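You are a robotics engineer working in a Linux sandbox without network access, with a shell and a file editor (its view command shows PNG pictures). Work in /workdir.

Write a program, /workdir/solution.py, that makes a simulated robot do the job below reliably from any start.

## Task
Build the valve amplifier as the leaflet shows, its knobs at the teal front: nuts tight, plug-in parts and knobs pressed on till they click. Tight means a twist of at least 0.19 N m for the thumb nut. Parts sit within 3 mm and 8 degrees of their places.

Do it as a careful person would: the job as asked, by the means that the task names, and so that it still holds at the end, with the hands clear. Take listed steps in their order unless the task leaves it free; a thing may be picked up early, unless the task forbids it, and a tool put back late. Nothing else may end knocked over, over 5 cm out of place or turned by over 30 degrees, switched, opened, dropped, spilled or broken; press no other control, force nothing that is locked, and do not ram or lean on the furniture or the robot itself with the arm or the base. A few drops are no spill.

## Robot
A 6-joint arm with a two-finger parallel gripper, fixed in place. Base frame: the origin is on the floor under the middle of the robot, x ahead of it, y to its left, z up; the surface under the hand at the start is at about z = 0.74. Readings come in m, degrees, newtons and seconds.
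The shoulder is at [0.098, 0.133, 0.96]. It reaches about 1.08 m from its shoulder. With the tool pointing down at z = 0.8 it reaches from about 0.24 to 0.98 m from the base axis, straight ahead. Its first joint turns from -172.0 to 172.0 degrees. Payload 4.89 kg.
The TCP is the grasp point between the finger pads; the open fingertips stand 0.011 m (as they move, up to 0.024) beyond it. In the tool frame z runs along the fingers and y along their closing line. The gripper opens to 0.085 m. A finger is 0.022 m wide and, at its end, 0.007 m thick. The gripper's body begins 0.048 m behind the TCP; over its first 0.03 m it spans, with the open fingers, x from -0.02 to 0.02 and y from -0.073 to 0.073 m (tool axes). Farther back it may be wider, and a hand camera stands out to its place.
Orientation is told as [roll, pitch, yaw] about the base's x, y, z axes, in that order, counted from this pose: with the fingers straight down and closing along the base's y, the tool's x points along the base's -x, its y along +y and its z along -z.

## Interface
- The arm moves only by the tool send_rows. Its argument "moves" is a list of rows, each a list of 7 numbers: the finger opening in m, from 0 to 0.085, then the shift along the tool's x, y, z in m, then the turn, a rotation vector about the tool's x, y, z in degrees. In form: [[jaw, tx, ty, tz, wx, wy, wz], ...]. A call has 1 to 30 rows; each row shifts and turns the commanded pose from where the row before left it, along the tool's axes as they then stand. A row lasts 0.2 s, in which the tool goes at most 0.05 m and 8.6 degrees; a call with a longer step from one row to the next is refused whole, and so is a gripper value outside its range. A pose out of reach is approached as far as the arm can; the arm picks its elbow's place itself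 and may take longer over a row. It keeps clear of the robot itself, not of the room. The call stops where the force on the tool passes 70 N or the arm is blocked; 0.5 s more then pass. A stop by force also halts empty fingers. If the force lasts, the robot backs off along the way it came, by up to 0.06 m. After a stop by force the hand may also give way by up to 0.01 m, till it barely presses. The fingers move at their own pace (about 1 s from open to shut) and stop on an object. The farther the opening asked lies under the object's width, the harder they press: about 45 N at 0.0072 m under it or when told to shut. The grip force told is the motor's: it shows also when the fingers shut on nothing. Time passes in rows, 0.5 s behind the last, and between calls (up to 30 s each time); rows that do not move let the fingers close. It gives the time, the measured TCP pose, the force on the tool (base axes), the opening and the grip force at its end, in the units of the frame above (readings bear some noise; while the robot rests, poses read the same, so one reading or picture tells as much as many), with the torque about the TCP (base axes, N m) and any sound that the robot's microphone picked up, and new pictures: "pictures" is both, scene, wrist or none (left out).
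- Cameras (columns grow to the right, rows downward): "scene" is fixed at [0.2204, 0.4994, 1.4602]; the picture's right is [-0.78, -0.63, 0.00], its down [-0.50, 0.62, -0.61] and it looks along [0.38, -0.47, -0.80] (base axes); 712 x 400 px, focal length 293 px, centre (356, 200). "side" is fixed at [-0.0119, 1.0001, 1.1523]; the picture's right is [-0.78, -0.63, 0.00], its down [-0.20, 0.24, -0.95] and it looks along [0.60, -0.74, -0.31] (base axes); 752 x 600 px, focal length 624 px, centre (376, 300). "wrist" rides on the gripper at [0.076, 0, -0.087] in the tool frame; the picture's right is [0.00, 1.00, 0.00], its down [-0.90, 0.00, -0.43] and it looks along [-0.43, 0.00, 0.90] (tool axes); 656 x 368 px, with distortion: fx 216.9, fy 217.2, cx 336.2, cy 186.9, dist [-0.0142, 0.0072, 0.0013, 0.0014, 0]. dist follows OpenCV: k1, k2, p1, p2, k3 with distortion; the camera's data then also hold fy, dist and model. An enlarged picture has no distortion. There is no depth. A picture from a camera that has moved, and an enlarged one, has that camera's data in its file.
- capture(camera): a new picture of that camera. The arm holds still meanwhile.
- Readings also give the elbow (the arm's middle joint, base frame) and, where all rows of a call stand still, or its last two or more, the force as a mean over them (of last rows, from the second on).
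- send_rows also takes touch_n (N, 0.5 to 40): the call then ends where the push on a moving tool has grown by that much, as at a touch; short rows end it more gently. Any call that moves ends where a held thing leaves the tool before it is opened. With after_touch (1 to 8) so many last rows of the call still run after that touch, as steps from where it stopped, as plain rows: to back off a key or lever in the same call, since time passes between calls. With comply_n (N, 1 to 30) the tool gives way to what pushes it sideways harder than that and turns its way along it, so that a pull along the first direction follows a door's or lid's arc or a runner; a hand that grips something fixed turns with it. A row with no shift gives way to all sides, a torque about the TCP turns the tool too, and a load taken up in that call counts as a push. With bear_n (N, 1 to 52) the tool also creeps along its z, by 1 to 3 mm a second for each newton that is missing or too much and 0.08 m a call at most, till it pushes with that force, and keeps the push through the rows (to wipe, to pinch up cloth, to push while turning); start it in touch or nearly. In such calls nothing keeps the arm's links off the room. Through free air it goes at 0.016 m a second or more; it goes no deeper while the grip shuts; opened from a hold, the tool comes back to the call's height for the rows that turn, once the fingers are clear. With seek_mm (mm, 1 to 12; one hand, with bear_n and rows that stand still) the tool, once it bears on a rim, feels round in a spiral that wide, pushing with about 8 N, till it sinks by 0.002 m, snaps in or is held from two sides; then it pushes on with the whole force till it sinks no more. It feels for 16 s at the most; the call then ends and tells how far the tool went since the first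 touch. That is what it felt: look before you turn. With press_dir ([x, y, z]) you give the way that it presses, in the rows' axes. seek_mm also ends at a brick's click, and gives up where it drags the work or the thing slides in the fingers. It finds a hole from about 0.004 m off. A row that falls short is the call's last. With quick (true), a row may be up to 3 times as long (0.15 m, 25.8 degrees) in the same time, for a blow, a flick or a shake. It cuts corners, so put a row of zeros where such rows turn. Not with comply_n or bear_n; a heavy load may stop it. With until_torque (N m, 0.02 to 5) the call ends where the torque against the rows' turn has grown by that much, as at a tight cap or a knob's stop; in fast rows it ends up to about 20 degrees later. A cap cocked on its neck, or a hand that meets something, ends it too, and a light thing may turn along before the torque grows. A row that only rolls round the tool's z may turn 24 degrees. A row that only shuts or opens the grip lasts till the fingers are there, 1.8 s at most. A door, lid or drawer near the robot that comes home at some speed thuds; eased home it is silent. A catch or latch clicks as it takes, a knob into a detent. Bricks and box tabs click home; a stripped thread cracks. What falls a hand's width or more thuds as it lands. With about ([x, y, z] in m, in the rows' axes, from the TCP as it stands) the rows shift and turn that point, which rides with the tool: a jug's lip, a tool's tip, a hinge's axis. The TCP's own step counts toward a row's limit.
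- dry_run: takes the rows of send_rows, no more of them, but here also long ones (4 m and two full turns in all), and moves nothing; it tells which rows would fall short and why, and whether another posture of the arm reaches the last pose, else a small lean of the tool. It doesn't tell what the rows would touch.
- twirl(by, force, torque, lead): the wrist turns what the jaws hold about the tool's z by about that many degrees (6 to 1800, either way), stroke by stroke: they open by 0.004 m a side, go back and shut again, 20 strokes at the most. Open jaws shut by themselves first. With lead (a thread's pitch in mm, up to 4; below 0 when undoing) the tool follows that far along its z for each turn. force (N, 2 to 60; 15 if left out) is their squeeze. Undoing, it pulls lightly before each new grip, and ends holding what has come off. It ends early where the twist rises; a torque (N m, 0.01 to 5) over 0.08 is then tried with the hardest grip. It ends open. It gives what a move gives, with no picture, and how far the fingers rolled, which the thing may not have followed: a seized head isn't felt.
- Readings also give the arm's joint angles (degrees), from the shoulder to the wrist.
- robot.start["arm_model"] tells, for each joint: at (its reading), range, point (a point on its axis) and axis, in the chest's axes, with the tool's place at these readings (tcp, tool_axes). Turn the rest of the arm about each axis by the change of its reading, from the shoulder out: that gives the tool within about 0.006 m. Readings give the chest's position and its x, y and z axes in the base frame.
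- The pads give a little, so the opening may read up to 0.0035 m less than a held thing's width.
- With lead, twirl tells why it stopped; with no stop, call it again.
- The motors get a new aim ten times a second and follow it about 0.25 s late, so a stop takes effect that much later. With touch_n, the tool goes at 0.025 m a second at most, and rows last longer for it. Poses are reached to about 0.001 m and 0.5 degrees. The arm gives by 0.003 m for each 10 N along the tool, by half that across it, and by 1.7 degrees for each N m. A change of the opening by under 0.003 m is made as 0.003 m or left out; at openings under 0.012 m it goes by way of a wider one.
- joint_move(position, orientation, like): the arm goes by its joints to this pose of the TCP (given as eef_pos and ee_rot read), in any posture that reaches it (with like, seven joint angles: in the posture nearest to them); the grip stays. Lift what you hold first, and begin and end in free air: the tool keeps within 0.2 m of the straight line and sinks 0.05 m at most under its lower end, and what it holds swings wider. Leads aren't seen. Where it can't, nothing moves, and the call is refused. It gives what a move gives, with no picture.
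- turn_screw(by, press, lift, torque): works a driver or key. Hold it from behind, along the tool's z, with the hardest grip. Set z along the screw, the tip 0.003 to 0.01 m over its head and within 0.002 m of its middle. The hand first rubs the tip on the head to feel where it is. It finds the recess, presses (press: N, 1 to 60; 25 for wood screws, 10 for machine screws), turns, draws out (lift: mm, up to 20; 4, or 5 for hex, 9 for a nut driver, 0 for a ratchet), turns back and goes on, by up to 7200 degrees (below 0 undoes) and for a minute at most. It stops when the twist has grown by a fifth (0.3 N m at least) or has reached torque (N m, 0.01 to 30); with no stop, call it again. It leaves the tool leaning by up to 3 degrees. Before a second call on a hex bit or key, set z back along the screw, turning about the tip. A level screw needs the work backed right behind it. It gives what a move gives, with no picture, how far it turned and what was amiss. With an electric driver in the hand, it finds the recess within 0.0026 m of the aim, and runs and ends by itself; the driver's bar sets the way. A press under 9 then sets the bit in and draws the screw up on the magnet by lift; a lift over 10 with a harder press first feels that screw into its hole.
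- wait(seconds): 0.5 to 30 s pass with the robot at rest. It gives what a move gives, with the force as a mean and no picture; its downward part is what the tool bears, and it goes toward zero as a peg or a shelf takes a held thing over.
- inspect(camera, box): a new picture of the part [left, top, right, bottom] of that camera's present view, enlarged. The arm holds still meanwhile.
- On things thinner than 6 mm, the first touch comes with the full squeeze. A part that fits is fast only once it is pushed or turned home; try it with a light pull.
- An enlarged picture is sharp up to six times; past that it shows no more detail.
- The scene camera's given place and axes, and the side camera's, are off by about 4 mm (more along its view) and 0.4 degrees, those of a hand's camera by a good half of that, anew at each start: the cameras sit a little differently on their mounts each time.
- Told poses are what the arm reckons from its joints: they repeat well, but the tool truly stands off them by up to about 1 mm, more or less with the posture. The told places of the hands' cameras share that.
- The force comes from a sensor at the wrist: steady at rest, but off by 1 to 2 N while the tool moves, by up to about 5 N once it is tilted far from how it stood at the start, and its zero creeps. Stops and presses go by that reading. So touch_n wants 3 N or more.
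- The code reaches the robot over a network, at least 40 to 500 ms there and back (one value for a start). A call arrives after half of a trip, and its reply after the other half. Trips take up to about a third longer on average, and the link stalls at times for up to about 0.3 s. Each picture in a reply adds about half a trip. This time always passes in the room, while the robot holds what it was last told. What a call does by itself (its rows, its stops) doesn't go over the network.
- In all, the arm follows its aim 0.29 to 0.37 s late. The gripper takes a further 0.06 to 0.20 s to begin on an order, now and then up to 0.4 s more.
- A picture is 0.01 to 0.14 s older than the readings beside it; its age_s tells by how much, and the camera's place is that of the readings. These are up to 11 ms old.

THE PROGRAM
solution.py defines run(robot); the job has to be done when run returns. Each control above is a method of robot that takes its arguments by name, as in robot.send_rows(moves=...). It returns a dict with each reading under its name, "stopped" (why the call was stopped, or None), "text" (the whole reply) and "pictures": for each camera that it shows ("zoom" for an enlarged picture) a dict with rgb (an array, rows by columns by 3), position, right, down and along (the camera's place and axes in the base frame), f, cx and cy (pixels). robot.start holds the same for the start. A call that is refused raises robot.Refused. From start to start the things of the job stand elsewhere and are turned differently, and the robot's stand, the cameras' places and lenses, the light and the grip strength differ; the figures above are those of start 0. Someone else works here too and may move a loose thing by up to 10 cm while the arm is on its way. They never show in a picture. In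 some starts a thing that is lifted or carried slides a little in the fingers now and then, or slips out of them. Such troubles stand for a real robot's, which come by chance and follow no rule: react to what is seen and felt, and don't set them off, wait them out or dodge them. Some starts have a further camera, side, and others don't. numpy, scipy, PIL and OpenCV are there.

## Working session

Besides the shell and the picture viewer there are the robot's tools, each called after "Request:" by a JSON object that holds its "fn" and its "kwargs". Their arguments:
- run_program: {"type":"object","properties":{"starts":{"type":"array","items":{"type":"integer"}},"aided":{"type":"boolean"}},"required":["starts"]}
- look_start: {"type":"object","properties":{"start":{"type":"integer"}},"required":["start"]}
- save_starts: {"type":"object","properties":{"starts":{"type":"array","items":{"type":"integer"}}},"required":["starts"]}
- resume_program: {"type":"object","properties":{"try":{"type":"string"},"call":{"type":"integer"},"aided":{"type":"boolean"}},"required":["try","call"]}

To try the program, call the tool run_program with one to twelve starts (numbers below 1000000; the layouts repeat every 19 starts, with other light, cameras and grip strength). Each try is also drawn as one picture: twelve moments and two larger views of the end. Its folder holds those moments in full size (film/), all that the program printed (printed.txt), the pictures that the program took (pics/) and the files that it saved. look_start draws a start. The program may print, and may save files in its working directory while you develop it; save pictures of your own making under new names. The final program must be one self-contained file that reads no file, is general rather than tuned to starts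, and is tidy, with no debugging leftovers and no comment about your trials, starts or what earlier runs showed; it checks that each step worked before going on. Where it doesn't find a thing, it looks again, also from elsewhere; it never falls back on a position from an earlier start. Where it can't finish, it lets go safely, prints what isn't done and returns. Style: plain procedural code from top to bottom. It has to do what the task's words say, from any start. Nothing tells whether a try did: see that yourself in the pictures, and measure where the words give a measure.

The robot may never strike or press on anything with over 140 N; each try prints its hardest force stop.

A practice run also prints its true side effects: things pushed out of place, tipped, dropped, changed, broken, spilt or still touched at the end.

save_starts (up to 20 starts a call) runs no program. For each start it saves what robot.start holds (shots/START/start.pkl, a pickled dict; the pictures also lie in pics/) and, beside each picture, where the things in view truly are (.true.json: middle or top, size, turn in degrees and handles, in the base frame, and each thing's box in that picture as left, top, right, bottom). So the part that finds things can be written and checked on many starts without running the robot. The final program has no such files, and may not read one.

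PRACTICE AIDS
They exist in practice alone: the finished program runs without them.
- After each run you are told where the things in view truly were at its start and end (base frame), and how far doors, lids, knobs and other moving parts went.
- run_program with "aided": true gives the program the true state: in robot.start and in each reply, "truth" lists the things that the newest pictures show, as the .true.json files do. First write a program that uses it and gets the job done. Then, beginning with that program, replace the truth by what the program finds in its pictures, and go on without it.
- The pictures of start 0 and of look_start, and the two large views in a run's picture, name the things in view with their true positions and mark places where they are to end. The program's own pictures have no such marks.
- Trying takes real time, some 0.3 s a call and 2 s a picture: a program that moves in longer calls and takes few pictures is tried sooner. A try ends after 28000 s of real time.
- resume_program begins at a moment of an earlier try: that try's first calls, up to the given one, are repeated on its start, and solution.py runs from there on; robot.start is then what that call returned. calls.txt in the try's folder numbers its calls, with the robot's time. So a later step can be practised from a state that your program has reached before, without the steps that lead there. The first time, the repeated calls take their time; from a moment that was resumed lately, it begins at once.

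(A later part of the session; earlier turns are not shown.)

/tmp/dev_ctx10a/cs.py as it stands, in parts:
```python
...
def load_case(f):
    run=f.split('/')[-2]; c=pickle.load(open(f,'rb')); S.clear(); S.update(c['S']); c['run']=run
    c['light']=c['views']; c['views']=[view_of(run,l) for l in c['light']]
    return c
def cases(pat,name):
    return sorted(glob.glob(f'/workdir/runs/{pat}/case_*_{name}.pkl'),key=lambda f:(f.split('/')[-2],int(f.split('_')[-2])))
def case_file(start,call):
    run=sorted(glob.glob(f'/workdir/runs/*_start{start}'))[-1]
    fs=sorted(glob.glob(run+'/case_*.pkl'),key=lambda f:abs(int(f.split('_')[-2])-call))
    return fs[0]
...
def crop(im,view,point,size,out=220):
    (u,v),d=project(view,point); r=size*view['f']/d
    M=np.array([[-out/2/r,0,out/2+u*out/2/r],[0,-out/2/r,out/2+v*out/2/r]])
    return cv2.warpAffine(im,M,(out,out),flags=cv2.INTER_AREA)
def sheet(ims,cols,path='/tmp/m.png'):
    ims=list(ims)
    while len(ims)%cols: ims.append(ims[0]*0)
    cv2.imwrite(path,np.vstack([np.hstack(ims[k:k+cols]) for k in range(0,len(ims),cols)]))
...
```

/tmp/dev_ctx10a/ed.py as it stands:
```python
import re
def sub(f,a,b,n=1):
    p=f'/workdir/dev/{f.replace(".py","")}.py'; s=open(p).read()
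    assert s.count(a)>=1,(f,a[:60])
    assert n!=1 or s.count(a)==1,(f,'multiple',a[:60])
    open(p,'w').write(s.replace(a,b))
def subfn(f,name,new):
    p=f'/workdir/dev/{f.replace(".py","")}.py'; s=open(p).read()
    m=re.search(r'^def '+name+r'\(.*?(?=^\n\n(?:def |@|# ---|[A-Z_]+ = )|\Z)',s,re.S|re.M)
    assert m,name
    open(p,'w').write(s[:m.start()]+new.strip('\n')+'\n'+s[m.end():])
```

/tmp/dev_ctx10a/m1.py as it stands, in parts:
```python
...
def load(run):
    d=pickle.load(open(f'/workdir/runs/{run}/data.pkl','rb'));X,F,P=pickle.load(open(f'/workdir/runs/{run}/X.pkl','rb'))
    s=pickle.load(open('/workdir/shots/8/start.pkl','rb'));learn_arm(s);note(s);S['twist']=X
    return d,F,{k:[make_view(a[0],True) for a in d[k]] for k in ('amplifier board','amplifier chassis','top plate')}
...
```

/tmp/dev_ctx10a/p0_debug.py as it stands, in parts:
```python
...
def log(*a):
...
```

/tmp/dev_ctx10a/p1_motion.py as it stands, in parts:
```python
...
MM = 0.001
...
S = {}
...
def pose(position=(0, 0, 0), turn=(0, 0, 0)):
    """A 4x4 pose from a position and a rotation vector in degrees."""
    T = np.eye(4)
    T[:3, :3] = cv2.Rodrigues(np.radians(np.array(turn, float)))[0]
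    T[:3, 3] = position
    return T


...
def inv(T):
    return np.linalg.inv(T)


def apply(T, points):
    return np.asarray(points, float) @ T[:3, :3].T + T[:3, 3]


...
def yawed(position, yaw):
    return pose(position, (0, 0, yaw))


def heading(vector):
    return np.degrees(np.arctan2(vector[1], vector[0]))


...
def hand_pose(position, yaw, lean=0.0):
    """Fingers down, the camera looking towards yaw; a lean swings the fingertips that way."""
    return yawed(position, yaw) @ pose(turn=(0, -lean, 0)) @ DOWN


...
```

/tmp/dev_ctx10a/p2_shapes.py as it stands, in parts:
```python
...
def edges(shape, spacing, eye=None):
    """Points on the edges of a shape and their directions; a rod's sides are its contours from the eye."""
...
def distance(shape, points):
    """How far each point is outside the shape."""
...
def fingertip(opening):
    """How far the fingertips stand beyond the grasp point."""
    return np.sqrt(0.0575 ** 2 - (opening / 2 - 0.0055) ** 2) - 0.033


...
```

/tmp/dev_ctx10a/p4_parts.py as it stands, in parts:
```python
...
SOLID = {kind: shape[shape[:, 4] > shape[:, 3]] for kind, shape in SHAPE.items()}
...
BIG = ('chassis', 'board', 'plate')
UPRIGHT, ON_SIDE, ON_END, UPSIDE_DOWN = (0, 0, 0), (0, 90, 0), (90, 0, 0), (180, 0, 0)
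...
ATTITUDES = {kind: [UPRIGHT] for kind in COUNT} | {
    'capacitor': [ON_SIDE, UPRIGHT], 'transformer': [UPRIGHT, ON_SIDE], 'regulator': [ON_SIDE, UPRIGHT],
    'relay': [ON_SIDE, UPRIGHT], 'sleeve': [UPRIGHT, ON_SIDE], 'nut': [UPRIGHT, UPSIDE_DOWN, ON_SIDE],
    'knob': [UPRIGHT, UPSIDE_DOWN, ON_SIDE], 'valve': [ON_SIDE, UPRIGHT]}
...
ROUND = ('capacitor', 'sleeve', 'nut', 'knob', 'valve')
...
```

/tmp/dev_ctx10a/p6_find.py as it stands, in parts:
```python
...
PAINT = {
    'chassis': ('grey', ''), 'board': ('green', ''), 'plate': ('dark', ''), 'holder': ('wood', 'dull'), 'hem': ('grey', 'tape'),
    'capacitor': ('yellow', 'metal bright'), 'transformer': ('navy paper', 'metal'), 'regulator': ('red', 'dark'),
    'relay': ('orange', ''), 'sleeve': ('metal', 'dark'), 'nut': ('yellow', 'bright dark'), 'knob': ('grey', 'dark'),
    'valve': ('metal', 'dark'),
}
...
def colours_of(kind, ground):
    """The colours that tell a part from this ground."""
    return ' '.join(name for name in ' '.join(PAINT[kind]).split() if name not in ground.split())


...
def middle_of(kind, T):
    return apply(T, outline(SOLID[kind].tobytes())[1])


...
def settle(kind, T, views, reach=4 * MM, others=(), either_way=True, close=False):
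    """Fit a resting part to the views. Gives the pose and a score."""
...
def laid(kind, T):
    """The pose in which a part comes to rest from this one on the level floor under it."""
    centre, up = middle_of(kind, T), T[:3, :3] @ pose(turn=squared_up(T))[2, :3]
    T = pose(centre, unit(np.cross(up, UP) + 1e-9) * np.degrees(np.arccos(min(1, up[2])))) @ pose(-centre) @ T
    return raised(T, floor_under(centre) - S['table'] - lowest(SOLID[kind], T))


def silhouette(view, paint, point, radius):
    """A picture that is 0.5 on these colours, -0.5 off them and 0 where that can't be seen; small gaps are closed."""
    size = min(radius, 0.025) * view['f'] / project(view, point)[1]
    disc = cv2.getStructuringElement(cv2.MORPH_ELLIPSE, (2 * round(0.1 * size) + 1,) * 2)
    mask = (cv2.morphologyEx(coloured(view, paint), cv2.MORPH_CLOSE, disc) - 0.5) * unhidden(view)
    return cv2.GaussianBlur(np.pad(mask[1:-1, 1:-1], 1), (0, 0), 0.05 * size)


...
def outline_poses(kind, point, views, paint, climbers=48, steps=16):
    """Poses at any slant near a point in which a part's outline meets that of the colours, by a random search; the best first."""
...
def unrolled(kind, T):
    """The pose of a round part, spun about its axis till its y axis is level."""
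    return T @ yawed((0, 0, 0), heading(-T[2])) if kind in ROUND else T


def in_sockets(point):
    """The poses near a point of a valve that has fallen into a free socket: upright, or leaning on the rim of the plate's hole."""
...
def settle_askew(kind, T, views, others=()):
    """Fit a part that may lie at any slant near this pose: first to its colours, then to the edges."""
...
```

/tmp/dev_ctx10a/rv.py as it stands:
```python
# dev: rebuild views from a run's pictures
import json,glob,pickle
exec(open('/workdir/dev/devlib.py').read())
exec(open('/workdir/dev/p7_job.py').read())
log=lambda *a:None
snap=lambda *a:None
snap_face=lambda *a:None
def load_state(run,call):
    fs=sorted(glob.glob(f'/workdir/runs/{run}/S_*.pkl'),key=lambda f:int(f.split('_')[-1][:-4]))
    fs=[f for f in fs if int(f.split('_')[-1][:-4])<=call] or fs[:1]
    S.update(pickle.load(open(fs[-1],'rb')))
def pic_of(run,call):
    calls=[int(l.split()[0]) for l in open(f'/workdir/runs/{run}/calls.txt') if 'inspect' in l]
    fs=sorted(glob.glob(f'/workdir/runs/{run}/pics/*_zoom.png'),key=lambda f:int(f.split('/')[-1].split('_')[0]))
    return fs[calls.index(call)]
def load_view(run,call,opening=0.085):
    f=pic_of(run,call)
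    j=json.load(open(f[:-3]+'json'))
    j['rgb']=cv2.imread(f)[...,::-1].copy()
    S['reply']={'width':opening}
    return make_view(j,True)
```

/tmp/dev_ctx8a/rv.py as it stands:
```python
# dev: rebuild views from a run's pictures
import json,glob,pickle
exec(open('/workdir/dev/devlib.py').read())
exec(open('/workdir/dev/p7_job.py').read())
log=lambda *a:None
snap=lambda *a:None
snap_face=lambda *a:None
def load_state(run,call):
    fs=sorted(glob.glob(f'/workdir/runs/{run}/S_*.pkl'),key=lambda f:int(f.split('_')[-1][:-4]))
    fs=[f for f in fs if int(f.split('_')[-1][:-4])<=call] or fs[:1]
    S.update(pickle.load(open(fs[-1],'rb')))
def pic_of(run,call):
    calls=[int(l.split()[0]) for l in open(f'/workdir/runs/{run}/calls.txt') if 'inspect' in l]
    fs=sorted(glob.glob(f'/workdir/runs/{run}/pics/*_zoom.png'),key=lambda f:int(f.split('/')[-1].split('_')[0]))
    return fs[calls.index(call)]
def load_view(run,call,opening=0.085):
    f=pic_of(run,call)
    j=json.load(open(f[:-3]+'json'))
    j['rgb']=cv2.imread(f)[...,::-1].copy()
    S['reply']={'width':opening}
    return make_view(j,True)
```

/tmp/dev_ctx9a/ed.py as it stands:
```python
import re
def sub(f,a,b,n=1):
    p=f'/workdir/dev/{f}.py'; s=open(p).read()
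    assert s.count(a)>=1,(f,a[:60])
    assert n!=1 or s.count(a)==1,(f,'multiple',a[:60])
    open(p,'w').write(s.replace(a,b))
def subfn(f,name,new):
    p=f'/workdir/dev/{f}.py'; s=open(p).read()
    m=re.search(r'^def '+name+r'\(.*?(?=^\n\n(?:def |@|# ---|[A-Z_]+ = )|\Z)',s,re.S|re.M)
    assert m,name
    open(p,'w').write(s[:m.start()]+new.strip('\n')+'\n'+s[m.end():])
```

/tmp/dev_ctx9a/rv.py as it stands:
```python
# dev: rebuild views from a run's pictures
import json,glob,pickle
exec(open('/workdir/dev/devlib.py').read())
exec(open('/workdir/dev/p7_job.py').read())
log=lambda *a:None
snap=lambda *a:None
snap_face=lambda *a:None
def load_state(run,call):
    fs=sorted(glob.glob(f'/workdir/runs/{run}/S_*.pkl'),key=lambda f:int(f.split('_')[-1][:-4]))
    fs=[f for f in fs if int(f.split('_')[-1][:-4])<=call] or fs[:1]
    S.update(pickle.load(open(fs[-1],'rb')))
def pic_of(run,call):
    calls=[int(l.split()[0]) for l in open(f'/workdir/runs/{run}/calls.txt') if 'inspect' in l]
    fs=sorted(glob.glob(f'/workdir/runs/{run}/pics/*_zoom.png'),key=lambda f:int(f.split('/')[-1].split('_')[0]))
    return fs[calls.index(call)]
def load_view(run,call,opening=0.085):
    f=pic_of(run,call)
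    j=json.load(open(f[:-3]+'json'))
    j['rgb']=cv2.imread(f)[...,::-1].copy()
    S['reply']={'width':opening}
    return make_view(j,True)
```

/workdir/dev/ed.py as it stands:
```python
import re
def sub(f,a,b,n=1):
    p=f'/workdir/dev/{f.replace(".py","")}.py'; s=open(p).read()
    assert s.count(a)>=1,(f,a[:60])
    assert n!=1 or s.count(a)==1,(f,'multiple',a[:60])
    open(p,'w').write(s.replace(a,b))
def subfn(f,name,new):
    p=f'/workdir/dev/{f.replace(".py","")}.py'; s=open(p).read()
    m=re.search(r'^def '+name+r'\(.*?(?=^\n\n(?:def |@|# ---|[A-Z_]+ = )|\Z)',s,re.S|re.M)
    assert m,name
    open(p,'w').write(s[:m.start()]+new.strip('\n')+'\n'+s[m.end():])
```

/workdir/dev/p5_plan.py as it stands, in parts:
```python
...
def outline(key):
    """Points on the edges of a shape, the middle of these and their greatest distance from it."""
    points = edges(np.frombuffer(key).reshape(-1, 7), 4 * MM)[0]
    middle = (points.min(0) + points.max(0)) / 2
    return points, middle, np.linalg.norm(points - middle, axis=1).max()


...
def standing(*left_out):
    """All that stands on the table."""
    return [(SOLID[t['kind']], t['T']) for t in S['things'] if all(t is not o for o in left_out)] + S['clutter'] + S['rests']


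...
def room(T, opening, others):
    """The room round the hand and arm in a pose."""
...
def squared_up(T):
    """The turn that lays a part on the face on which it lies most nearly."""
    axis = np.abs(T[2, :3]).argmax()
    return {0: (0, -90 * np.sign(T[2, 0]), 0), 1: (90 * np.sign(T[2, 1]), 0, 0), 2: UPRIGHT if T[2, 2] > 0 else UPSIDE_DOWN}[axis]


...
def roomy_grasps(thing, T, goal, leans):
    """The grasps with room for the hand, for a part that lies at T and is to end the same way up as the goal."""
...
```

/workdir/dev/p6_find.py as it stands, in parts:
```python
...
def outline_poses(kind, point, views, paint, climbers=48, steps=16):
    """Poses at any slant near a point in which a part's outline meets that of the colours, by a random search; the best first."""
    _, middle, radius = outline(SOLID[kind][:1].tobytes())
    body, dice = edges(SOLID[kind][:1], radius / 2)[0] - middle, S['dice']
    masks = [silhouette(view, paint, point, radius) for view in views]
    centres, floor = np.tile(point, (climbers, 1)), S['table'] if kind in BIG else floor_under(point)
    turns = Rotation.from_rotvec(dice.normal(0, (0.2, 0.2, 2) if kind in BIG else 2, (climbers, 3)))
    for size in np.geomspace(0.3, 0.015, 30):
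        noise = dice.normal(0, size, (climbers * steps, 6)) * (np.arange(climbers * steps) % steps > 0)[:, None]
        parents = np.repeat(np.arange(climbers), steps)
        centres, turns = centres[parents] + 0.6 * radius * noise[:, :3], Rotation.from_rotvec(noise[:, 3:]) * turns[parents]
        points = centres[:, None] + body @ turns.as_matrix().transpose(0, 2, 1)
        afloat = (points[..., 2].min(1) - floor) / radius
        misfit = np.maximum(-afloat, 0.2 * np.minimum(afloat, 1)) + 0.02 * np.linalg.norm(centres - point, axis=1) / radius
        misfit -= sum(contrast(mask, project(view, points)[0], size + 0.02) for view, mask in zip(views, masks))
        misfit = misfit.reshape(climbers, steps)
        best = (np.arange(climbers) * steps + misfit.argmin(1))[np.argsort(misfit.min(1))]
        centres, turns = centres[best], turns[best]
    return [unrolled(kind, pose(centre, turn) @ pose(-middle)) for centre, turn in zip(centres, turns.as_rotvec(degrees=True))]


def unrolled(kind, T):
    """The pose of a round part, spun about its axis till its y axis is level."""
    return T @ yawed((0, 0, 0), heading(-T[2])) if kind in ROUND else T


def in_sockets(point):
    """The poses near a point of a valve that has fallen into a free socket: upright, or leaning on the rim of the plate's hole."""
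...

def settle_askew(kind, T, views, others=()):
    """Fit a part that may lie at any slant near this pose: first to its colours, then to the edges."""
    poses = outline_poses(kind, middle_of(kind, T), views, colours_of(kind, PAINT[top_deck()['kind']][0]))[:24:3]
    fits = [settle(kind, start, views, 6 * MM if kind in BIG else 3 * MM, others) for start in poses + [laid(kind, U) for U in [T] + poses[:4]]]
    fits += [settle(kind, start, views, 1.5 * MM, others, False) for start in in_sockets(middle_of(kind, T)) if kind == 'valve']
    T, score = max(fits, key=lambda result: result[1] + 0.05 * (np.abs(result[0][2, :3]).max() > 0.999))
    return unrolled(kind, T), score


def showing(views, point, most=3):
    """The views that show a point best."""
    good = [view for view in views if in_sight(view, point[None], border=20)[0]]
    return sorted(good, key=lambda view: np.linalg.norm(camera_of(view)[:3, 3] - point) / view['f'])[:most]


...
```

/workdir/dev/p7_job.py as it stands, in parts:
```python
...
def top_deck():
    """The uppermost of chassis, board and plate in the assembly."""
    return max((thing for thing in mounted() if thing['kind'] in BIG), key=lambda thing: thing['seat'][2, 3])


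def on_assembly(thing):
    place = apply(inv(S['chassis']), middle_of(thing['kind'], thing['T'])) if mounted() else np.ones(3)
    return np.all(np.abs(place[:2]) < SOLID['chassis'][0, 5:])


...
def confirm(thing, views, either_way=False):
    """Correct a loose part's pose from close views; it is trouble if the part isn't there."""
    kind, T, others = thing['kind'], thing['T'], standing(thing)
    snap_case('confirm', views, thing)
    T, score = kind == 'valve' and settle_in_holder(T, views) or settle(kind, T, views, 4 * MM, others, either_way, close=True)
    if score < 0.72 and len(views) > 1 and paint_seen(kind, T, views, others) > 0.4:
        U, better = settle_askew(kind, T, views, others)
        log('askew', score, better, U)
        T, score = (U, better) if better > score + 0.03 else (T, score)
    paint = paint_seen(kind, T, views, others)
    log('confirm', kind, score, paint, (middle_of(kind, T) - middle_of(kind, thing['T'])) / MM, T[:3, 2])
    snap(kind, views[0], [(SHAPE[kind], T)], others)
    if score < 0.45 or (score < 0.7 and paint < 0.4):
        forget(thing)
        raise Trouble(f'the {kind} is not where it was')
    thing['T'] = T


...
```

```bash
cd /workdir; cat > /tmp/hem.py <<'E'
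exec(open('/workdir/dev/cs.py').read())
import sys,time
snap_case=lambda *a:None
out=[];seen=[]
fs=cases('03[45]_*','confirm')
for f in fs[int(sys.argv[1])::1]:
    if hash(int(f.split('start')[1].split('/')[0]))%2!=int(sys.argv[2]): continue
    c=pickle.load(open(f,'rb')); S.clear(); S.update(c['S']); th=c['thing']
    if th['kind'] in BIG or not on_assembly(th): continue
    p=middle_of(th['kind'],th['T']); key=(f.split('/')[3],th['kind'])
    if any(k==key and np.linalg.norm(q-p)<0.012 for k,q in seen): continue
    seen.append((key,p))
    c=load_case(f); th=c['thing']
    th=next(t for t in S['things'] if t is th or (t['kind']==th['kind'] and np.allclose(t['T'],th['T'])))
    L=[]; log=lambda *a:L.append(a)
    try: confirm(th,c['views'],True); ok=True
    except Trouble: ok=False
    sc=[a for a in L if a[0]=='confirm'][0][2]
    tr=[t for l in c['truth'] for t in l]
    err=min([np.linalg.norm(middle_of(th['kind'],th['T'])-t['centre'])*1000 for t in tr[-12:]],default=-1)
    print(f.split('/')[3],f.split('_')[-2],th['kind'],ok,round(sc,2),'err',round(err,1),np.round(apply(inv(S['chassis']),middle_of(th['kind'],th['T']))*1000),np.round(th['T'][2,:3],2),flush=True)
    out.append((f,ok,sc,err,dict(S),th))
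pickle.dump([(f,ok,sc,err,{k:v for k,v in s.items()},th) for f,ok,sc,err,s,th in out],open(f'/tmp/hem{sys.argv[2]}.pkl','wb'))
E
export OMP_NUM_THREADS=1; (python3 /tmp/hem.py 0 0 > /tmp/h0.txt 2>&1 &  python3 /tmp/hem.py 0 1 > /tmp/h1.txt 2>&1; wait); cat /tmp/h0.txt /tmp/h1.txt
```

```text
034_start114 356 relay True 0.79 err 1.4 [-49.   4.  44.] [-0.28 -0.1   0.96]
034_start116 496 sleeve True 0.84 err 1.0 [-21. -55.  43.] [-0.01  0.   -1.  ]
034_start116 850 nut True 0.9 err -1 [-65.  28.  68.] [-0.01 -0.    1.  ]
034_start118 202 capacitor True 0.74 err 1.0 [32. 30. 46.] [-0.02  0.    1.  ]
034_start118 573 sleeve True 0.67 err 0.4 [-81.  49.  41.] [-0.02  0.    1.  ]
034_start118 937 nut False 0.0 err -1 [-25.  -1.  48.] [-0.87  0.   -0.48]
034_start120 491 sleeve True 0.9 err 0.7 [-81. -48.  42.] [-0.01 -0.    1.  ]
034_start120 846 nut True 0.88 err -1 [-81. -48.  74.] [-0.01 -0.    1.  ]
034_start132 304 transformer True 0.72 err 1.0 [18. 41. 46.] [-0.    0.02 -1.  ]
034_start132 433 regulator True 0.75 err 1.0 [65. -9. 41.] [0. 0. 1.]
035_start138 1120 valve True 0.67 err 0.7 [-24. -13.  73.] [-1. -0. -0.]
035_start138 1289 knob True 0.52 err 1.6 [-67. -30.  73.] [-1.   -0.   -0.03]
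035_start138 1844 knob True 0.45 err 66.7 [-86. -51.  12.] [-0.71 -0.   -0.7 ]
035_start140 993 valve False 0.0 err 37.6 [-27.  14.  27.] [-0.85 -0.   -0.52]
035_start140 1016 valve True 0.69 err 0.7 [ 38. -23.  73.] [-1.   -0.    0.01]
035_start140 1108 knob True 0.92 err 0.6 [-55. -10.  70.] [-0.  0.  1.]
035_start146 374 regulator True 0.64 err 1.0 [ 21. -30.  45.] [-0.46 -0.86 -0.22]
035_start146 594 regulator False 0.2 err 51.2 [ 8. 10. 19.] [ 0.61 -0.15 -0.78]
035_start146 631 regulator True 0.58 err 1.7 [ 21. -31.  46.] [-0.43 -0.86 -0.25]
035_start148 408 regulator True 0.57 err 3.5 [ 52. -10.  42.] [-0.98  0.17 -0.07]
035_start148 811 sleeve False 0.39 err 9.6 [18.  3. 45.] [-0.45 -0.   -0.89]
035_start148 929 sleeve False 0.0 err 66.9 [-10.  48.  15.] [-0.84  0.   -0.53]
035_start148 1020 sleeve False 0.41 err 68.2 [ 53. -52. 104.] [-0.53 -0.    0.85]
035_start148 1082 sleeve True 0.54 err 26.6 [-86. -42.  16.] [-0.58 -0.04 -0.82]
034_start115 482 regulator True 0.67 err 0.3 [65. -9. 41.] [ 0.01 -0.    1.  ]
034_start115 1006 sleeve False 0.27 err 35.9 [ 48. -61.  44.] [-0.63 -0.    0.78]
034_start115 1029 sleeve False 0.36 err 46.0 [ 52. -41.  77.] [-1.   -0.    0.08]
034_start123 1126 knob True 0.58 err 23.5 [-12. -34.  73.] [-1.   -0.    0.07]
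034_start125 480 relay True 0.74 err 2.0 [-66.  -9.  40.] [ 0.07 -0.01  1.  ]
034_start125 1164 valve True 0.69 err 1.3 [30. -1. 70.] [-0.29  0.    0.96]
034_start127 328 regulator True 0.7 err 1.2 [64. -9. 41.] [-0.01  0.01  1.  ]
034_start127 403 relay True 0.8 err 1.0 [-65.  -9.  40.] [ 0.02 -0.01  1.  ]
034_start127 777 nut True 0.73 err -1 [ 80. -49.  75.] [-0.01  0.    1.  ]
034_start127 871 valve True 0.73 err 1.3 [-22.  -5.  69.] [-0.27  0.    0.96]
034_start129 1572 knob True 0.73 err 1.7 [-2.  8. 71.] [-0.02 -0.   -1.  ]
034_start129 1618 knob False 0.0 err 62.6 [-29.   3.  13.] [-0.76  0.   -0.65]
034_start131 180 capacitor True 0.64 err 0.5 [-50.  33.  41.] [-0.05 -0.02  1.  ]
034_start131 271 transformer True 0.61 err 2.0 [ 0. 42. 45.] [0.02 0.94 0.34]
034_start131 372 regulator True 0.65 err 1.1 [ 19. -38.  40.] [-0.    0.01  1.  ]
034_start131 468 relay True 0.67 err 0.8 [-65.  -9.  40.] [0.01 0.01 1.  ]
034_start131 817 valve True 0.64 err 0.7 [ 45. -21.  73.] [-1.   -0.   -0.02]
034_start131 847 valve True 0.59 err 0.5 [ 24. -27.  73.] [-1.    0.   -0.01]
034_start131 1139 knob True 0.63 err 0.5 [ -6. -59.  70.] [-0.02 -0.    1.  ]
035_start135 367 regulator True 0.84 err 0.8 [ 64. -34.  37.] [ 0.97  0.2  -0.12]
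035_start135 643 sleeve True 0.71 err 1.3 [-62. -47.  42.] [-0.01 -0.    1.  ]
035_start135 917 nut True 0.85 err -1 [-68.  30.  68.] [-0.01 -0.    1.  ]
035_start135 945 nut True 0.7 err -1 [-67.   7.  68.] [-0.03  0.    1.  ]
035_start135 1236 knob True 0.55 err 2.2 [ -1. -25.  74.] [-0.99  0.   -0.15]
035_start135 1690 knob True 0.71 err 35.2 [ -0. -44.  72.] [-0.01  0.   -1.  ]
035_start135 1713 knob True 0.79 err 1.0 [-36. -44.  72.] [-0.02  0.    1.  ]
035_start135 1746 knob True 0.57 err 32.0 [ 16. -23.  78.] [-0.4  -0.    0.92]
035_start137 316 regulator True 0.71 err 1.2 [-84.  27.  39.] [ 0.01 -0.    1.  ]
035_start137 500 sleeve True 0.88 err 0.8 [ 81. -48.  42.] [-0.01  0.   -1.  ]
035_start137 1023 knob True 0.9 err 0.7 [-36. -39.  73.] [-0.01 -0.    1.  ]
035_start141 553 sleeve True 0.92 err 2.2 [ 82. -47.  42.] [-0. -0.  1.]
035_start141 803 nut True 0.85 err -1 [ 12. -12.  64.] [-0.01 -0.03  1.  ]
035_start141 831 nut True 0.51 err -1 [26.  0. 57.] [-0.92 -0.   -0.39]
035_start141 1252 nut True 0.85 err -1 [-82.  42.  74.] [-0.01  0.    1.  ]
035_start143 794 sleeve True 0.75 err 0.3 [-74. -37.  42.] [-0. -0.  1.]
035_start143 822 sleeve True 0.85 err 1.1 [-68. -43.  33.] [-1.    0.   -0.01]
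035_start143 1002 sleeve True 0.79 err 0.9 [ 56. -54.  42.] [-0.  0. -1.]
035_start143 1473 valve True 0.48 err 11.4 [25. -1. 75.] [-0.03  0.01  1.  ]
035_start143 1553 valve True 0.49 err 2.0 [ 23. -13.  78.] [-0.67 -0.    0.74]
035_start143 1632 knob True 0.77 err 1.2 [-56. -30.  71.] [-0.02  0.04  1.  ]
035_start143 1660 knob True 0.79 err 0.5 [-67. -12.  70.] [-0.01 -0.    1.  ]
035_start145 219 capacitor True 0.79 err 0.9 [50. 33. 41.] [0.01 0.   1.  ]
035_start145 477 sleeve True 0.79 err 1.0 [-31.  36.  34.] [-1.   -0.   -0.03]
035_start147 663 sleeve True 0.9 err 0.9 [81. 49. 42.] [-0. -0. -1.]
035_start147 882 nut True 0.77 err -1 [-17.  -6.  69.] [-0.02  0.03 -1.  ]
035_start147 910 nut True 0.48 err -1 [-27.  -3.  57.] [-0.58  0.01 -0.81]
035_start149 176 capacitor True 0.68 err 0.9 [-55. -33.  40.] [-0.94  0.   -0.34]
```

```bash
cd /workdir; cat > /tmp/hem2.py <<'E'
exec(open('/workdir/dev/cs.py').read())
import sys,time
if len(sys.argv)>2: exec(open(sys.argv[2]).read())
C=pickle.load(open('/tmp/hem0.pkl','rb'))+pickle.load(open('/tmp/hem1.pkl','rb'))
C=[c for c in C if c[1] and (c[3]<4)]
for f,ok,sc,err,s,th in C[int(sys.argv[1])::2]:
    S.clear(); S.update(s)
    t=time.time(); res=[]
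    for S['cramped'] in (False,True):
        n=[fr for _,_,fr in roomy_grasps(th,th['T'],pose(turn=squared_up(th['T'])),(0,-15,15,-23,23,-30,30,-37,37,-45,45))]
        res.append((len(n),round(max(n,default=0)*1000,1)))
        if n: break
    if res[0][0]==0: print(f.split('/')[3],f.split('_')[-2],th['kind'],np.round(apply(inv(S['chassis']),middle_of(th['kind'],th['T']))*1000),np.round(th['T'][2,:3],2),res,round(time.time()-t,1),flush=True)
E
export OMP_NUM_THREADS=1; (python3 /tmp/hem2.py 0 > /tmp/h0.txt 2>&1 &  python3 /tmp/hem2.py 1 > /tmp/h1.txt 2>&1; wait); cat /tmp/h0.txt /tmp/h1.txt
```

```text
034_start114 356 relay [-49.   4.  44.] [-0.28 -0.1   0.96] [(0, 0), (0, 0)] 2.3
035_start146 631 regulator [ 21. -31.  46.] [-0.43 -0.86 -0.25] [(0, 0), (0, 0)] 2.2
034_start127 403 relay [-65.  -9.  40.] [ 0.02 -0.01  1.  ] [(0, 0), (108, np.float64(4.2))] 2.0
034_start131 372 regulator [ 19. -38.  40.] [-0.    0.01  1.  ] [(0, 0), (88, np.float64(2.3))] 2.6
034_start131 1139 knob [ -6. -59.  70.] [-0.02 -0.    1.  ] [(0, 0), (196, np.float64(7.8))] 16.8
035_start135 643 sleeve [-62. -47.  42.] [-0.01 -0.    1.  ] [(0, 0), (302, np.float64(3.4))] 15.4
035_start141 831 nut [26.  0. 57.] [-0.92 -0.   -0.39] [(0, 0), (0, 0)] 2.3
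035_start143 1002 sleeve [ 56. -54.  42.] [-0.  0. -1.] [(0, 0), (48, np.float64(5.5))] 2.8
035_start147 910 nut [-27.  -3.  57.] [-0.58  0.01 -0.81] [(0, 0), (0, 0)] 1.5
034_start116 496 sleeve [-21. -55.  43.] [-0.01  0.   -1.  ] [(0, 0), (32, np.float64(4.4))] 3.0
034_start132 304 transformer [18. 41. 46.] [-0.    0.02 -1.  ] [(0, 0), (22, np.float64(3.3))] 2.9
035_start140 1016 valve [ 38. -23.  73.] [-1.   -0.    0.01] [(0, 0), (36, np.float64(3.7))] 2.0
035_start146 374 regulator [ 21. -30.  45.] [-0.46 -0.86 -0.22] [(0, 0), (0, 0)] 2.2
035_start148 408 regulator [ 52. -10.  42.] [-0.98  0.17 -0.07] [(0, 0), (28, np.float64(2.6))] 2.1
034_start125 480 relay [-66.  -9.  40.] [ 0.07 -0.01  1.  ] [(0, 0), (75, np.float64(4.0))] 1.8
034_start129 1572 knob [-2.  8. 71.] [-0.02 -0.   -1.  ] [(0, 0), (0, 0)] 2.3
034_start131 271 transformer [ 0. 42. 45.] [0.02 0.94 0.34] [(0, 0), (178, np.float64(5.6))] 2.8
034_start131 468 relay [-65.  -9.  40.] [0.01 0.01 1.  ] [(0, 0), (126, np.float64(5.1))] 2.2
035_start135 367 regulator [ 64. -34.  37.] [ 0.97  0.2  -0.12] [(0, 0), (0, 0)] 1.6
035_start135 1236 knob [ -1. -25.  74.] [-0.99  0.   -0.15] [(0, 0), (0, 0)] 2.3
035_start137 316 regulator [-84.  27.  39.] [ 0.01 -0.    1.  ] [(0, 0), (50, np.float64(7.7))] 2.4
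035_start141 803 nut [ 12. -12.  64.] [-0.01 -0.03  1.  ] [(0, 0), (101, np.float64(3.2))] 14.7
035_start143 822 sleeve [-68. -43.  33.] [-1.    0.   -0.01] [(0, 0), (6, np.float64(0.7))] 1.1
035_start145 477 sleeve [-31.  36.  34.] [-1.   -0.   -0.03] [(0, 0), (0, 0)] 2.4
035_start149 176 capacitor [-55. -33.  40.] [-0.94  0.   -0.34] [(0, 0), (0, 0)] 2.1
```

```bash
cd /workdir; cat > /tmp/hem3.py <<'E'
exec(open('/workdir/dev/cs.py').read())
import sys,time
C=pickle.load(open('/tmp/hem0.pkl','rb'))+pickle.load(open('/tmp/hem1.pkl','rb'))
want=['114/case_356','146/case_631','141/case_831','147/case_910','146/case_374','129/case_1572','135/case_367','135/case_1236','145/case_477','149/case_176']
C=[c for c in C if any(w in c[0] for w in want)]
def rescue(thing):
    kind,T,others=thing['kind'],thing['T'],standing(thing)
    _,middle,radius=outline(SOLID[kind].tobytes())
    grid=middle+np.mgrid[-35:36,-35:36,-35:36].reshape(3,-1).T*MM
    d=distance(SOLID[kind],grid); skin=apply(T,grid[(d<0.3*MM)&(d>-0.8*MM)])
    c=middle_of(kind,T); out=[]
    for yaw,lean,x,z in itertools.product(range(0,360,10),(0,20,-20,35,-35),(0,-5,5,-10,10,-14,14),(-5,-1,2,5)):
        H=hand_pose(c,yaw,lean)@pose((x*MM,0,-z*MM))   # origin = fingertips
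        p=apply(inv(H),skin); p=p[(np.abs(p[:,0])<11*MM)&(p[:,2]<0)]
        if len(p)<30: continue
        lo,hi=p[:,1].min(),p[:,1].max(); w=hi-lo
        a=p[p[:,1]<lo+0.8*MM]; b=p[p[:,1]>hi-0.8*MM]
        # nearest pair
        off=np.linalg.norm(a[:,None,::2]-b[None,:,::2],axis=2).min()
        # would the part be wider just outside the pads?
        q=apply(inv(H),skin); q=q[(np.abs(q[:,0])<13*MM)&(q[:,2]<2*MM)]
        slope=max(q[:,1].max()-hi,lo-q[:,1].min())
        if off>0.35*w or slope>1.0*MM or w<10*MM: continue
        G=H@pose((0,(lo+hi)/2,-fingertip(w)))
        r=room(G,w+3*MM,others)
        out.append((r,yaw,lean,x,z,w,off,slope))
    return sorted(out,key=lambda o:-o[0])
for f,ok,sc,err,s,th in C[int(sys.argv[1])::2]:
    S.clear(); S.update(s); t=time.time()
    o=rescue(th)
    print(f.split('/')[3],f.split('_')[-2],th['kind'],len(o),sum(x[0]>0.3*MM for x in o),round(time.time()-t))
    for x in o[:3]: print('    ',round(x[0]*1000,1),x[1:5],np.round(np.array(x[5:])*1000,1),flush=True)
E
export OMP_NUM_THREADS=1; (python3 /tmp/hem3.py 0 > /tmp/h0.txt 2>&1 &  python3 /tmp/hem3.py 1 > /tmp/h1.txt 2>&1; wait); cat /tmp/h0.txt /tmp/h1.txt
```

```text
034_start114 356 relay 2894 248 17
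     5.2 (50, 20, -14, 5) [30.9  4.1  0.7]
     5.2 (230, -20, 14, 5) [30.9  4.1  0.7]
     4.9 (220, -35, 14, 5) [33.4  2.4  0.5]
035_start146 631 regulator 1792 492 11
     5.8 (320, 0, 10, 5) [36.2  1.8  0.8]
     5.8 (140, 0, -10, 5) [36.2  1.8  0.8]
     5.8 (350, -20, 14, 5) [30.7  1.   0.7]
035_start135 367 regulator 3176 617 18
     11.4 (300, -20, 0, 5) [39.7 10.7  0.4]
     11.4 (120, 20, 0, 5) [39.7 10.7  0.4]
     9.8 (300, -35, 5, 5) [39.3 10.6  0.4]
035_start141 831 nut 2570 2 16
     0.3 (160, -35, 14, 5) [22.4  0.9  0.8]
     0.3 (340, 35, -14, 5) [22.4  0.9  0.8]
     0.2 (70, 0, 14, 2) [17.3  1.   1. ]
035_start147 910 nut 3400 34 20
     1.3 (30, 20, -14, 5) [24.1  0.6  0.2]
     1.3 (210, -20, 14, 5) [24.1  0.6  0.2]
     1.0 (40, 35, -14, 5) [23.7  0.7  0.5]
035_start146 374 regulator 1868 422 12
     5.3 (350, -20, 14, 5) [30.3  0.4  0.6]
     5.3 (170, 20, -14, 5) [30.3  0.4  0.6]
     5.3 (340, -20, 14, 5) [30.5  0.3  0.8]
034_start129 1572 knob 4658 0 27
     -0.7 (70, -20, 14, 5) [21.2  0.3  0. ]
     -0.7 (250, 20, -14, 5) [21.2  0.3  0. ]
     -0.8 (250, 20, -14, 2) [21.2  0.3  0.1]
035_start135 1236 knob 3380 180 20
     4.8 (60, -20, 10, 5) [24.3  0.7  0.6]
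     4.8 (240, 20, -10, 5) [24.3  0.7  0.6]
     4.6 (70, 0, 5, 5) [23.8  3.3  0.7]
035_start145 477 sleeve 2012 18 13
     1.6 (80, -20, -10, 5) [34.4  0.4  0.5]
     1.6 (260, 20, 10, 5) [34.4  0.4  0.5]
     1.3 (80, 0, -14, -1) [34.6  0.4  0.4]
035_start149 176 capacitor 2912 231 15
     7.8 (250, 0, 5, 2) [33.7  8.9  0.3]
     7.8 (70, 0, -5, 2) [33.7  8.9  0.3]
     7.6 (90, 0, -14, -1) [25.1  3.5  0.8]
```

```bash
cd /workdir; cat > /tmp/t4.py <<'E'
exec(open('/workdir/dev/cs.py').read())
import time
snap_case=lambda *a:None
c=load_case(case_file(148,811)); th=c['thing']; views=c['views']; kind='sleeve'
th=next(t for t in S['things'] if t['kind']==th['kind'] and np.allclose(t['T'],th['T'])); others=standing(th)
true=np.array([0.58,0.42,0.7935])
P=outline_poses(kind,middle_of(kind,th['T']),views,colours_of(kind,'green'))
t=time.time()
for k,U in enumerate(P):
    V,s=settle(kind,U,views,3*MM,others)
    print(k,np.round((middle_of(kind,U)-true)*1000),np.round(U[:3,2],2),'->',np.round((middle_of(kind,V)-true)*1000),np.round(V[:3,2],2),round(s,2))
print(time.time()-t)
ims=[crop(np.uint8(np.dstack([silhouette(v,colours_of(kind,'green'),true,0.018)+.5]*3)*255),v,true,.06,300) for v in views]
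sheet(ims,3)
E
python3 /tmp/t4.py | awk 'NR<14 || $NF>0.4'
```

```text
0 [  2.  17. -10.] [ 0.6  -0.26  0.76] -> [  2.  18. -11.] [ 0.59 -0.28  0.76] 0.24
1 [  2.  18. -10.] [-0.61  0.27 -0.75] -> [  2.  18. -11.] [-0.58  0.29 -0.76] 0.24
2 [  2.  18. -10.] [ 0.62 -0.24  0.75] -> [  2.  18. -11.] [ 0.6  -0.28  0.75] 0.25
3 [  2.  18. -10.] [ 0.62 -0.25  0.74] -> [  2.  18. -11.] [ 0.6  -0.28  0.75] 0.23
4 [  2.  18. -10.] [ 0.58 -0.22  0.78] -> [  2.  18. -11.] [ 0.58 -0.26  0.77] 0.22
5 [  2.  19. -11.] [ 0.6  -0.37  0.71] -> [  2.  19. -12.] [ 0.59 -0.36  0.72] 0.25
6 [  2.  17. -10.] [ 0.57 -0.36  0.73] -> [  2.  18. -12.] [ 0.58 -0.33  0.74] 0.25
7 [  1.  19. -10.] [-0.6   0.37 -0.71] -> [  2.  19. -12.] [-0.59  0.33 -0.74] 0.27
8 [  0.  13. -12.] [0.77 0.14 0.62] -> [ -0.  13. -14.] [0.74 0.1  0.67] 0.2
9 [  0.  13. -12.] [-0.77 -0.12 -0.63] -> [ -0.  11. -13.] [-0.73 -0.09 -0.68] 0.24
10 [  0.  12. -12.] [-0.75 -0.24 -0.61] -> [ -1.   8. -13.] [-0.71 -0.28 -0.65] 0.3
11 [  0.  13. -12.] [-0.77 -0.13 -0.63] -> [ -0.  12. -13.] [-0.73 -0.14 -0.67] 0.27
12 [  0.  12. -12.] [0.75 0.23 0.62] -> [ -0.   8. -12.] [0.7  0.28 0.65] 0.22
47 [-0. -4.  3.] [-0.23  0.94  0.24] -> [ 1. -0.  1.] [-0.24  0.96  0.17] 0.5
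2.742436170578003
```

```bash
cd /workdir; cat dev/p3_fit.py
```

```text
# ---------------------------------------------------------------- fitting shapes to pictures

def camera_of(view):
    return view['told'] @ S['twist'] if view['on_hand'] else view['told']


def project(view, points):
    """Pixels and depths of points in the base frame."""
    local = apply(inv(camera_of(view)), points)
    depth = np.maximum(local[..., 2:], 1e-3)
    return local[..., :2] / depth * view['f'] + view['centre'], depth[..., 0]


def locate(view, pixels, height):
    """The points at this height that the pixels show."""
    camera = camera_of(view)
    flat = (np.asarray(pixels, float) - view['centre']) / view['f']
    ray = np.concatenate([flat, np.ones_like(flat[..., :1])], -1) @ camera[:3, :3].T
    return camera[:3, 3] + ray * (height - camera[2, 3]) / np.minimum(ray[..., 2:], -1e-3)


def sample(image, pixels):
    pixels = np.asarray(pixels, np.float32)
    grid = pixels if pixels.ndim == 3 else pixels[None]
    return cv2.remap(image, grid, None, cv2.INTER_LINEAR, borderMode=cv2.BORDER_REPLICATE).reshape(pixels.shape[:-1] + image.shape[2:])


def in_sight(view, points, others=(), border=3):
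    """Which points are inside the picture and hidden neither by the hand nor by the other things."""
    pixels, depth = project(view, points)
    seen = (depth > 0.02) & np.all((pixels > border) & (pixels < np.array(view['rgb'].shape[1::-1]) - 1 - border), 1)
    eye = camera_of(view)[:3, 3]
    for shape, T in [(hand_shape(view['opening'])[:10], view['tool']), *others]:
        seen[seen] = ~hidden(shape, apply(inv(T), points[seen]), apply(inv(T), eye), 0.6 * MM)
    return seen


def visible_edges(shape, T, view, others=(), pixels_apart=5):
    eye = apply(inv(T), camera_of(view)[:3, 3])
    points, ways = edges(shape, pixels_apart * np.linalg.norm(eye) / view['f'], eye)
    keep = ~hidden(shape, points, eye) & in_sight(view, apply(T, points), others)
    return points[keep], ways[keep]


def normals(view, points, ways):
    """The directions in the picture that cross edges at these points."""
    return unit(project(view, points + 1e-4 * ways)[0] - project(view, points)[0] + 1e-9)[:, ::-1] * (1, -1)


def find_edges(view, points, ways, reach):
    """For each edge point the nearest clear edge of the picture: its normal, offset and strength."""
    pixels, normal = project(view, points)[0], normals(view, points, ways)
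    along = normal[:, ::-1] * (-1, 1)
    steps = np.arange(-np.ceil(2 * reach) - 2, np.ceil(2 * reach) + 2.1, 0.5)
    line = pixels[:, None] + steps[:, None] * normal[:, None]
    profile = sum(sample(view['smooth'], line + k * along[:, None]) for k in (-2, 0, 2)) / 3
    slope = np.linalg.norm(profile[:, 2:] - profile[:, :-2], axis=2)
    before, here, after = slope[:, :-2], slope[:, 1:-1], slope[:, 2:]
    strength = np.where((here >= before) & (here > after), here ** 2 / (here ** 2 + (2.5 * view['grain']) ** 2), 0)
    offset = steps[2:-2] + 0.25 * (before - after) / np.minimum(before - 2 * here + after, -1e-6)
    best = (np.arange(len(points)), (strength * here ** 0.25 * np.exp(-0.5 * (steps[2:-2] / reach) ** 2)).argmax(1))
    return normal, np.where(strength[best] > 0, offset[best], 99), strength[best]


def slide_onto_edges(shape, T, views, reach, others):
    """From a grid of level shifts and turns, the pose in which a shape's edges best meet those of the pictures."""
    steps = np.linspace(-reach, reach, 2 * int(reach / (0.5 * MM)) + 1)
    shifts = np.array(list(itertools.product(steps, steps, [0])))
    middle = pose(apply(T, outline(shape.tobytes())[1]))
    turned = [middle @ yawed((0, 0, 0), yaw) @ inv(middle) @ T for yaw in np.linspace(-9, 9, 7)]
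    merit = np.tile(-0.03 * np.linalg.norm(shifts, axis=1) / reach, (len(turned), 1))
    for view in views:
        points, ways = visible_edges(shape, T, view, others)
        points, ways = points[::len(points) // 150 + 1], ways[::len(points) // 150 + 1]
        for row, U in zip(merit, turned if len(points) else []):
            pixels, depth = project(view, apply(U, points) + shifts[:, None])
            across = normals(view, apply(U, points), ways @ U[:3, :3].T) * max(1, 0.35 * MM * view['f'] / depth.mean())
            jump = ((sample(view['smooth'], pixels + across) - sample(view['smooth'], pixels - across)) ** 2).sum(2)
            row += (jump / (jump + (8 * view['grain']) ** 2)).mean(1)
    turn, shift = np.unravel_index(merit.argmax(), merit.shape)
    return pose(shifts[shift]) @ turned[turn]


def fit(shape, T, views, slack, reach=3 * MM, others=(), pivot=None, calibrate=False):
    """Move a shape till its edges lie on those of the pictures. Gives the pose and the share of edges found.

    slack tells how far it may go along (mm) and about (degrees) the axes of the pivot, which else is level and
    lies in its middle. With calibrate, the hand camera's place on its mount is corrected too.
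    """
    pivot = inv(T) @ (pose(apply(T, outline(shape.tobytes())[1])) if pivot is None else pivot)
    prior = np.diag((np.r_[slack, np.zeros(6)] + 1e-4) ** -2.0)
    if calibrate:
        prior[6:, 6:] = S['certainty']
    scale = np.tile(np.repeat([MM, np.pi / 180], 3), 2)
    moved, score = np.zeros(12), 0.0
    for shrink in (1, 1, 0.7, 0.5, 0.35, 0.25, 0.15, 0.1, 0, 0, 0):
        if shrink in (1, 0.25):
            seen = [visible_edges(shape, T, view, others) for view in views]
        lhs, rhs, found = prior.copy(), -prior @ moved, []
        for view, (points, ways) in zip(views, seen):
            if len(points) < 8:
                continue
            local_from_shape = inv(camera_of(view)) @ T
            local = apply(local_from_shape, points)
            width = max(1.0, shrink * reach * view['f'] / np.median(local[:, 2]))
            normal, offset, strength = find_edges(view, apply(T, points), ways @ T[:3, :3].T, width)
            push = np.c_[normal, -(normal * local[:, :2]).sum(1) / local[:, 2]] * view['f'] / local[:, 2:]
            own = push @ (local_from_shape @ pivot)[:3, :3]
            jacobian = np.c_[own, np.cross(apply(inv(pivot), points), own), -push, -np.cross(local, push)] * scale
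            weight = strength * np.maximum(0, 1 - (offset / (2 * width)) ** 2) ** 2 / (4 * width ** 2)
            lhs += jacobian.T @ (jacobian * weight[:, None])
            rhs += jacobian.T @ (weight * offset)
            found.append(strength * (np.abs(offset) < 1.3))
        if not found:
            return T, 0.0
        step = np.linalg.solve(lhs, rhs)
        moved += step
        T = T @ pivot @ pose(step[:3] * MM, step[3:6]) @ inv(pivot)
        if calibrate:
            S['twist'] = S['twist'] @ pose(step[6:9] * MM, step[9:])
        score = np.concatenate(found).mean()
    if calibrate:
        S['certainty'] = np.linalg.inv(np.linalg.inv(lhs)[6:, 6:])
    return T, score


def make_view(picture, on_hand):
    """A picture without distortion, with what fitting needs."""
    rgb = picture['rgb']
    if 'dist' in picture:
        lens = lambda fy: np.array([[picture['f'], 0, picture['cx']], [0, fy, picture['cy']], [0, 0, 1]])
        rgb = cv2.undistort(rgb, lens(picture['fy']), np.array(picture['dist']), None, lens(picture['f']))
    smooth = cv2.GaussianBlur(np.sqrt(rgb.astype(np.float32) + 10), (0, 0), 0.8)
    told = told_camera(picture)
    return {'rgb': rgb, 'smooth': smooth, 'grain': np.median(np.linalg.norm(np.diff(smooth, axis=1), axis=2)) + 0.02,
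            'f': picture['f'], 'centre': np.array([picture['cx'], picture['cy']]), 'told': told, 'on_hand': on_hand,
            'tool': told @ inv(S['mount']) if on_hand else S['tool'], 'opening': S['reply']['width']}
```

```bash
cd /workdir; python3 - <<'E'
exec(open('/workdir/dev/ed.py').read())
subfn('p6_find','settle_askew','''def settle_askew(kind, T, views, others=()):
    """Fit a part that may lie at any slant near this pose: first to its colours, then to the edges."""
    point, middle = middle_of(kind, T), outline(SOLID[kind].tobytes())[1]
    poses = outline_poses(kind, point, views, colours_of(kind, PAINT[top_deck()['kind']][0]))[:24:3]
    poses += [laid(kind, U) for U in [T] + poses[:4]]
    fits = [settle(kind, start, views, 6 * MM if kind in BIG else 3 * MM, others) for start in poses]
    fits += [settle(kind, start, views, 1.5 * MM, others, False) for start in in_sockets(point) if kind == 'valve']
    if kind not in BIG and max(score for _, score in fits) < 0.55:
        poses = [yawed(S['dice'].normal(point, 5 * MM), yaw) @ pose(turn=turn) @ pose(-middle)
                 for turn in ATTITUDES[kind][:2] + [ON_SIDE] for yaw in range(0, 180, 2)]
        fits += [result for start in poses if (result := settle(kind, start, views, 5 * MM, others))[1] > 0.55]
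    T, score = max(fits, key=lambda result: result[1] + 0.05 * (np.abs(result[0][2, :3]).max() > 0.999))
    return unrolled(kind, T), score
''')
subfn('p6_find','unrolled','''def unrolled(kind, T):
    """The pose of a round part, spun about its axis till its y axis is level. A sleeve's ends are alike."""
    if kind == 'sleeve' and T[2, 2] < 0:
        T = T @ pose((0, 0, SOLID[kind][0, 4]), UPSIDE_DOWN)
    return T @ yawed((0, 0, 0), heading(-T[2])) if kind in ROUND else T
''')
E
cat > /tmp/t5.py <<'E'
exec(open('/workdir/dev/cs.py').read())
import sys,time
snap_case=lambda *a:None
fs=cases('035_*','confirm'); sel=[]
for f in fs:
    run=f.split('/')[3]; call=f.split('_')[-2]
    l=[x for x in open(f'/workdir/runs/{run}/log.txt') if f' c{call} askew' in x]
    if l and max(map(float,l[0].split()[3:5]))<0.55: sel.append((f,l[0].split()[3:5]))
for f,old in sel[int(sys.argv[1])::2]:
    c=load_case(f); th=c['thing']; t0=time.time()
    if th['kind'] in BIG: continue
    th=next(t for t in S['things'] if t is th or (t['kind']==th['kind'] and np.allclose(t['T'],th['T'])))
    U,sc=settle_askew(th['kind'],th['T'],c['views'],standing(th))
    tr=[t for l in c['truth'] for t in l]
    err=min([np.linalg.norm(middle_of(th['kind'],U)-t['centre'])*1000 for t in tr[-12:]],default=-1)
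    print(f.split('/')[3],f.split('_')[-2],th['kind'],old,'->',round(sc,2),'err',round(err,1),np.round(U[2,:3],2),round(time.time()-t0),flush=True)
E
export OMP_NUM_THREADS=1; (timeout 560 python3 /tmp/t5.py 0 > /tmp/h0.txt 2>&1 &  timeout 560 python3 /tmp/t5.py 1 > /tmp/h1.txt 2>&1; wait); cat /tmp/h0.txt /tmp/h1.txt | sort
```

```text
035_start135 1302 knob ['0.39', '0.49'] -> 0.51 err 218.5 [-1.  0. -0.] 49
035_start135 1336 knob ['0.49', '0.51'] -> 0.58 err 154.7 [-1.    0.   -0.03] 44
035_start135 1576 knob ['0.14', '0.20'] -> 0.21 err 582.6 [-0.84 -0.   -0.55] 33
035_start135 1599 knob ['0.13', '0.22'] -> 0.25 err 555.3 [-1.  0. -0.] 41
035_start135 1622 knob ['0.36', '0.23'] -> 0.2 err 570.5 [-1.  0.  0.] 45
035_start138 1289 knob ['0.47', '0.52'] -> 0.58 err 15.3 [-1.   -0.   -0.01] 44
035_start138 1318 knob ['0.47', '0.54'] -> 0.53 err 1.8 [-1.    0.   -0.04] 2
035_start138 1597 knob ['0.14', '0.25'] -> 0.26 err 258.0 [-0.94 -0.    0.35] 39
035_start138 1636 knob ['0.15', '0.27'] -> 0.26 err 260.9 [-0.95  0.   -0.3 ] 41
035_start138 1844 knob ['0.36', '0.45'] -> 0.59 err 66.6 [-0.76 -0.   -0.65] 1
035_start138 632 sleeve ['0.19', '0.19'] -> 0.16 err 355.9 [-1.  0.  0.] 23
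035_start138 655 sleeve ['0.26', '0.26'] -> 0.23 err 177.2 [-0.79  0.    0.61] 23
035_start140 1188 knob ['0.09', '0.20'] -> 0.21 err 195.8 [-1.  0. -0.] 40
035_start141 831 nut ['0.51', '0.46'] -> 0.84 err -1 [-0.01  0.    1.  ] 25
035_start143 1473 valve ['0.48', '0.47'] -> 0.66 err 0.2 [-0.02  0.    1.  ] 75
035_start143 1553 valve ['0.30', '0.49'] -> 0.45 err 9.6 [-0.67 -0.    0.74] 80
035_start143 378 transformer ['0.42', '0.43'] -> 0.33 err 401.0 [-0.97  0.13 -0.22] 85
035_start143 424 transformer ['0.26', '0.33'] -> 0.27 err 444.7 [0. 0. 1.] 133
035_start145 630 sleeve ['0.22', '0.25'] -> 0.22 err 71.0 [-0.78 -0.    0.63] 22
035_start145 695 sleeve ['0.32', '0.30'] -> 0.3 err 239.4 [-1.  0.  0.] 25
035_start145 756 sleeve ['0.30', '0.30'] -> 0.23 err 257.4 [-1.  0.  0.] 25
035_start145 795 sleeve ['0.24', '0.26'] -> 0.22 err 324.9 [-1.  0.  0.] 24
035_start145 818 sleeve ['0.30', '0.35'] -> 0.31 err 251.5 [-1.  0.  0.] 25
035_start145 880 sleeve ['0.53', '0.53'] -> 0.66 err 245.2 [-1.  0.  0.] 16
035_start147 910 nut ['0.48', '0.45'] -> 0.79 err -1 [-0.01  0.    1.  ] 29
035_start148 811 sleeve ['0.39', '0.26'] -> 0.85 err 1.4 [-1.  0.  0.] 21
035_start148 834 sleeve ['0.36', '0.27'] -> 0.64 err 1.4 [-1.   -0.    0.02] 21
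035_start148 906 sleeve ['0.37', '0.32'] -> 0.79 err 1.5 [-1.  0.  0.] 22
035_start148 952 sleeve ['0.12', '0.28'] -> 0.2 err 267.2 [-1.  0.  0.] 25
```

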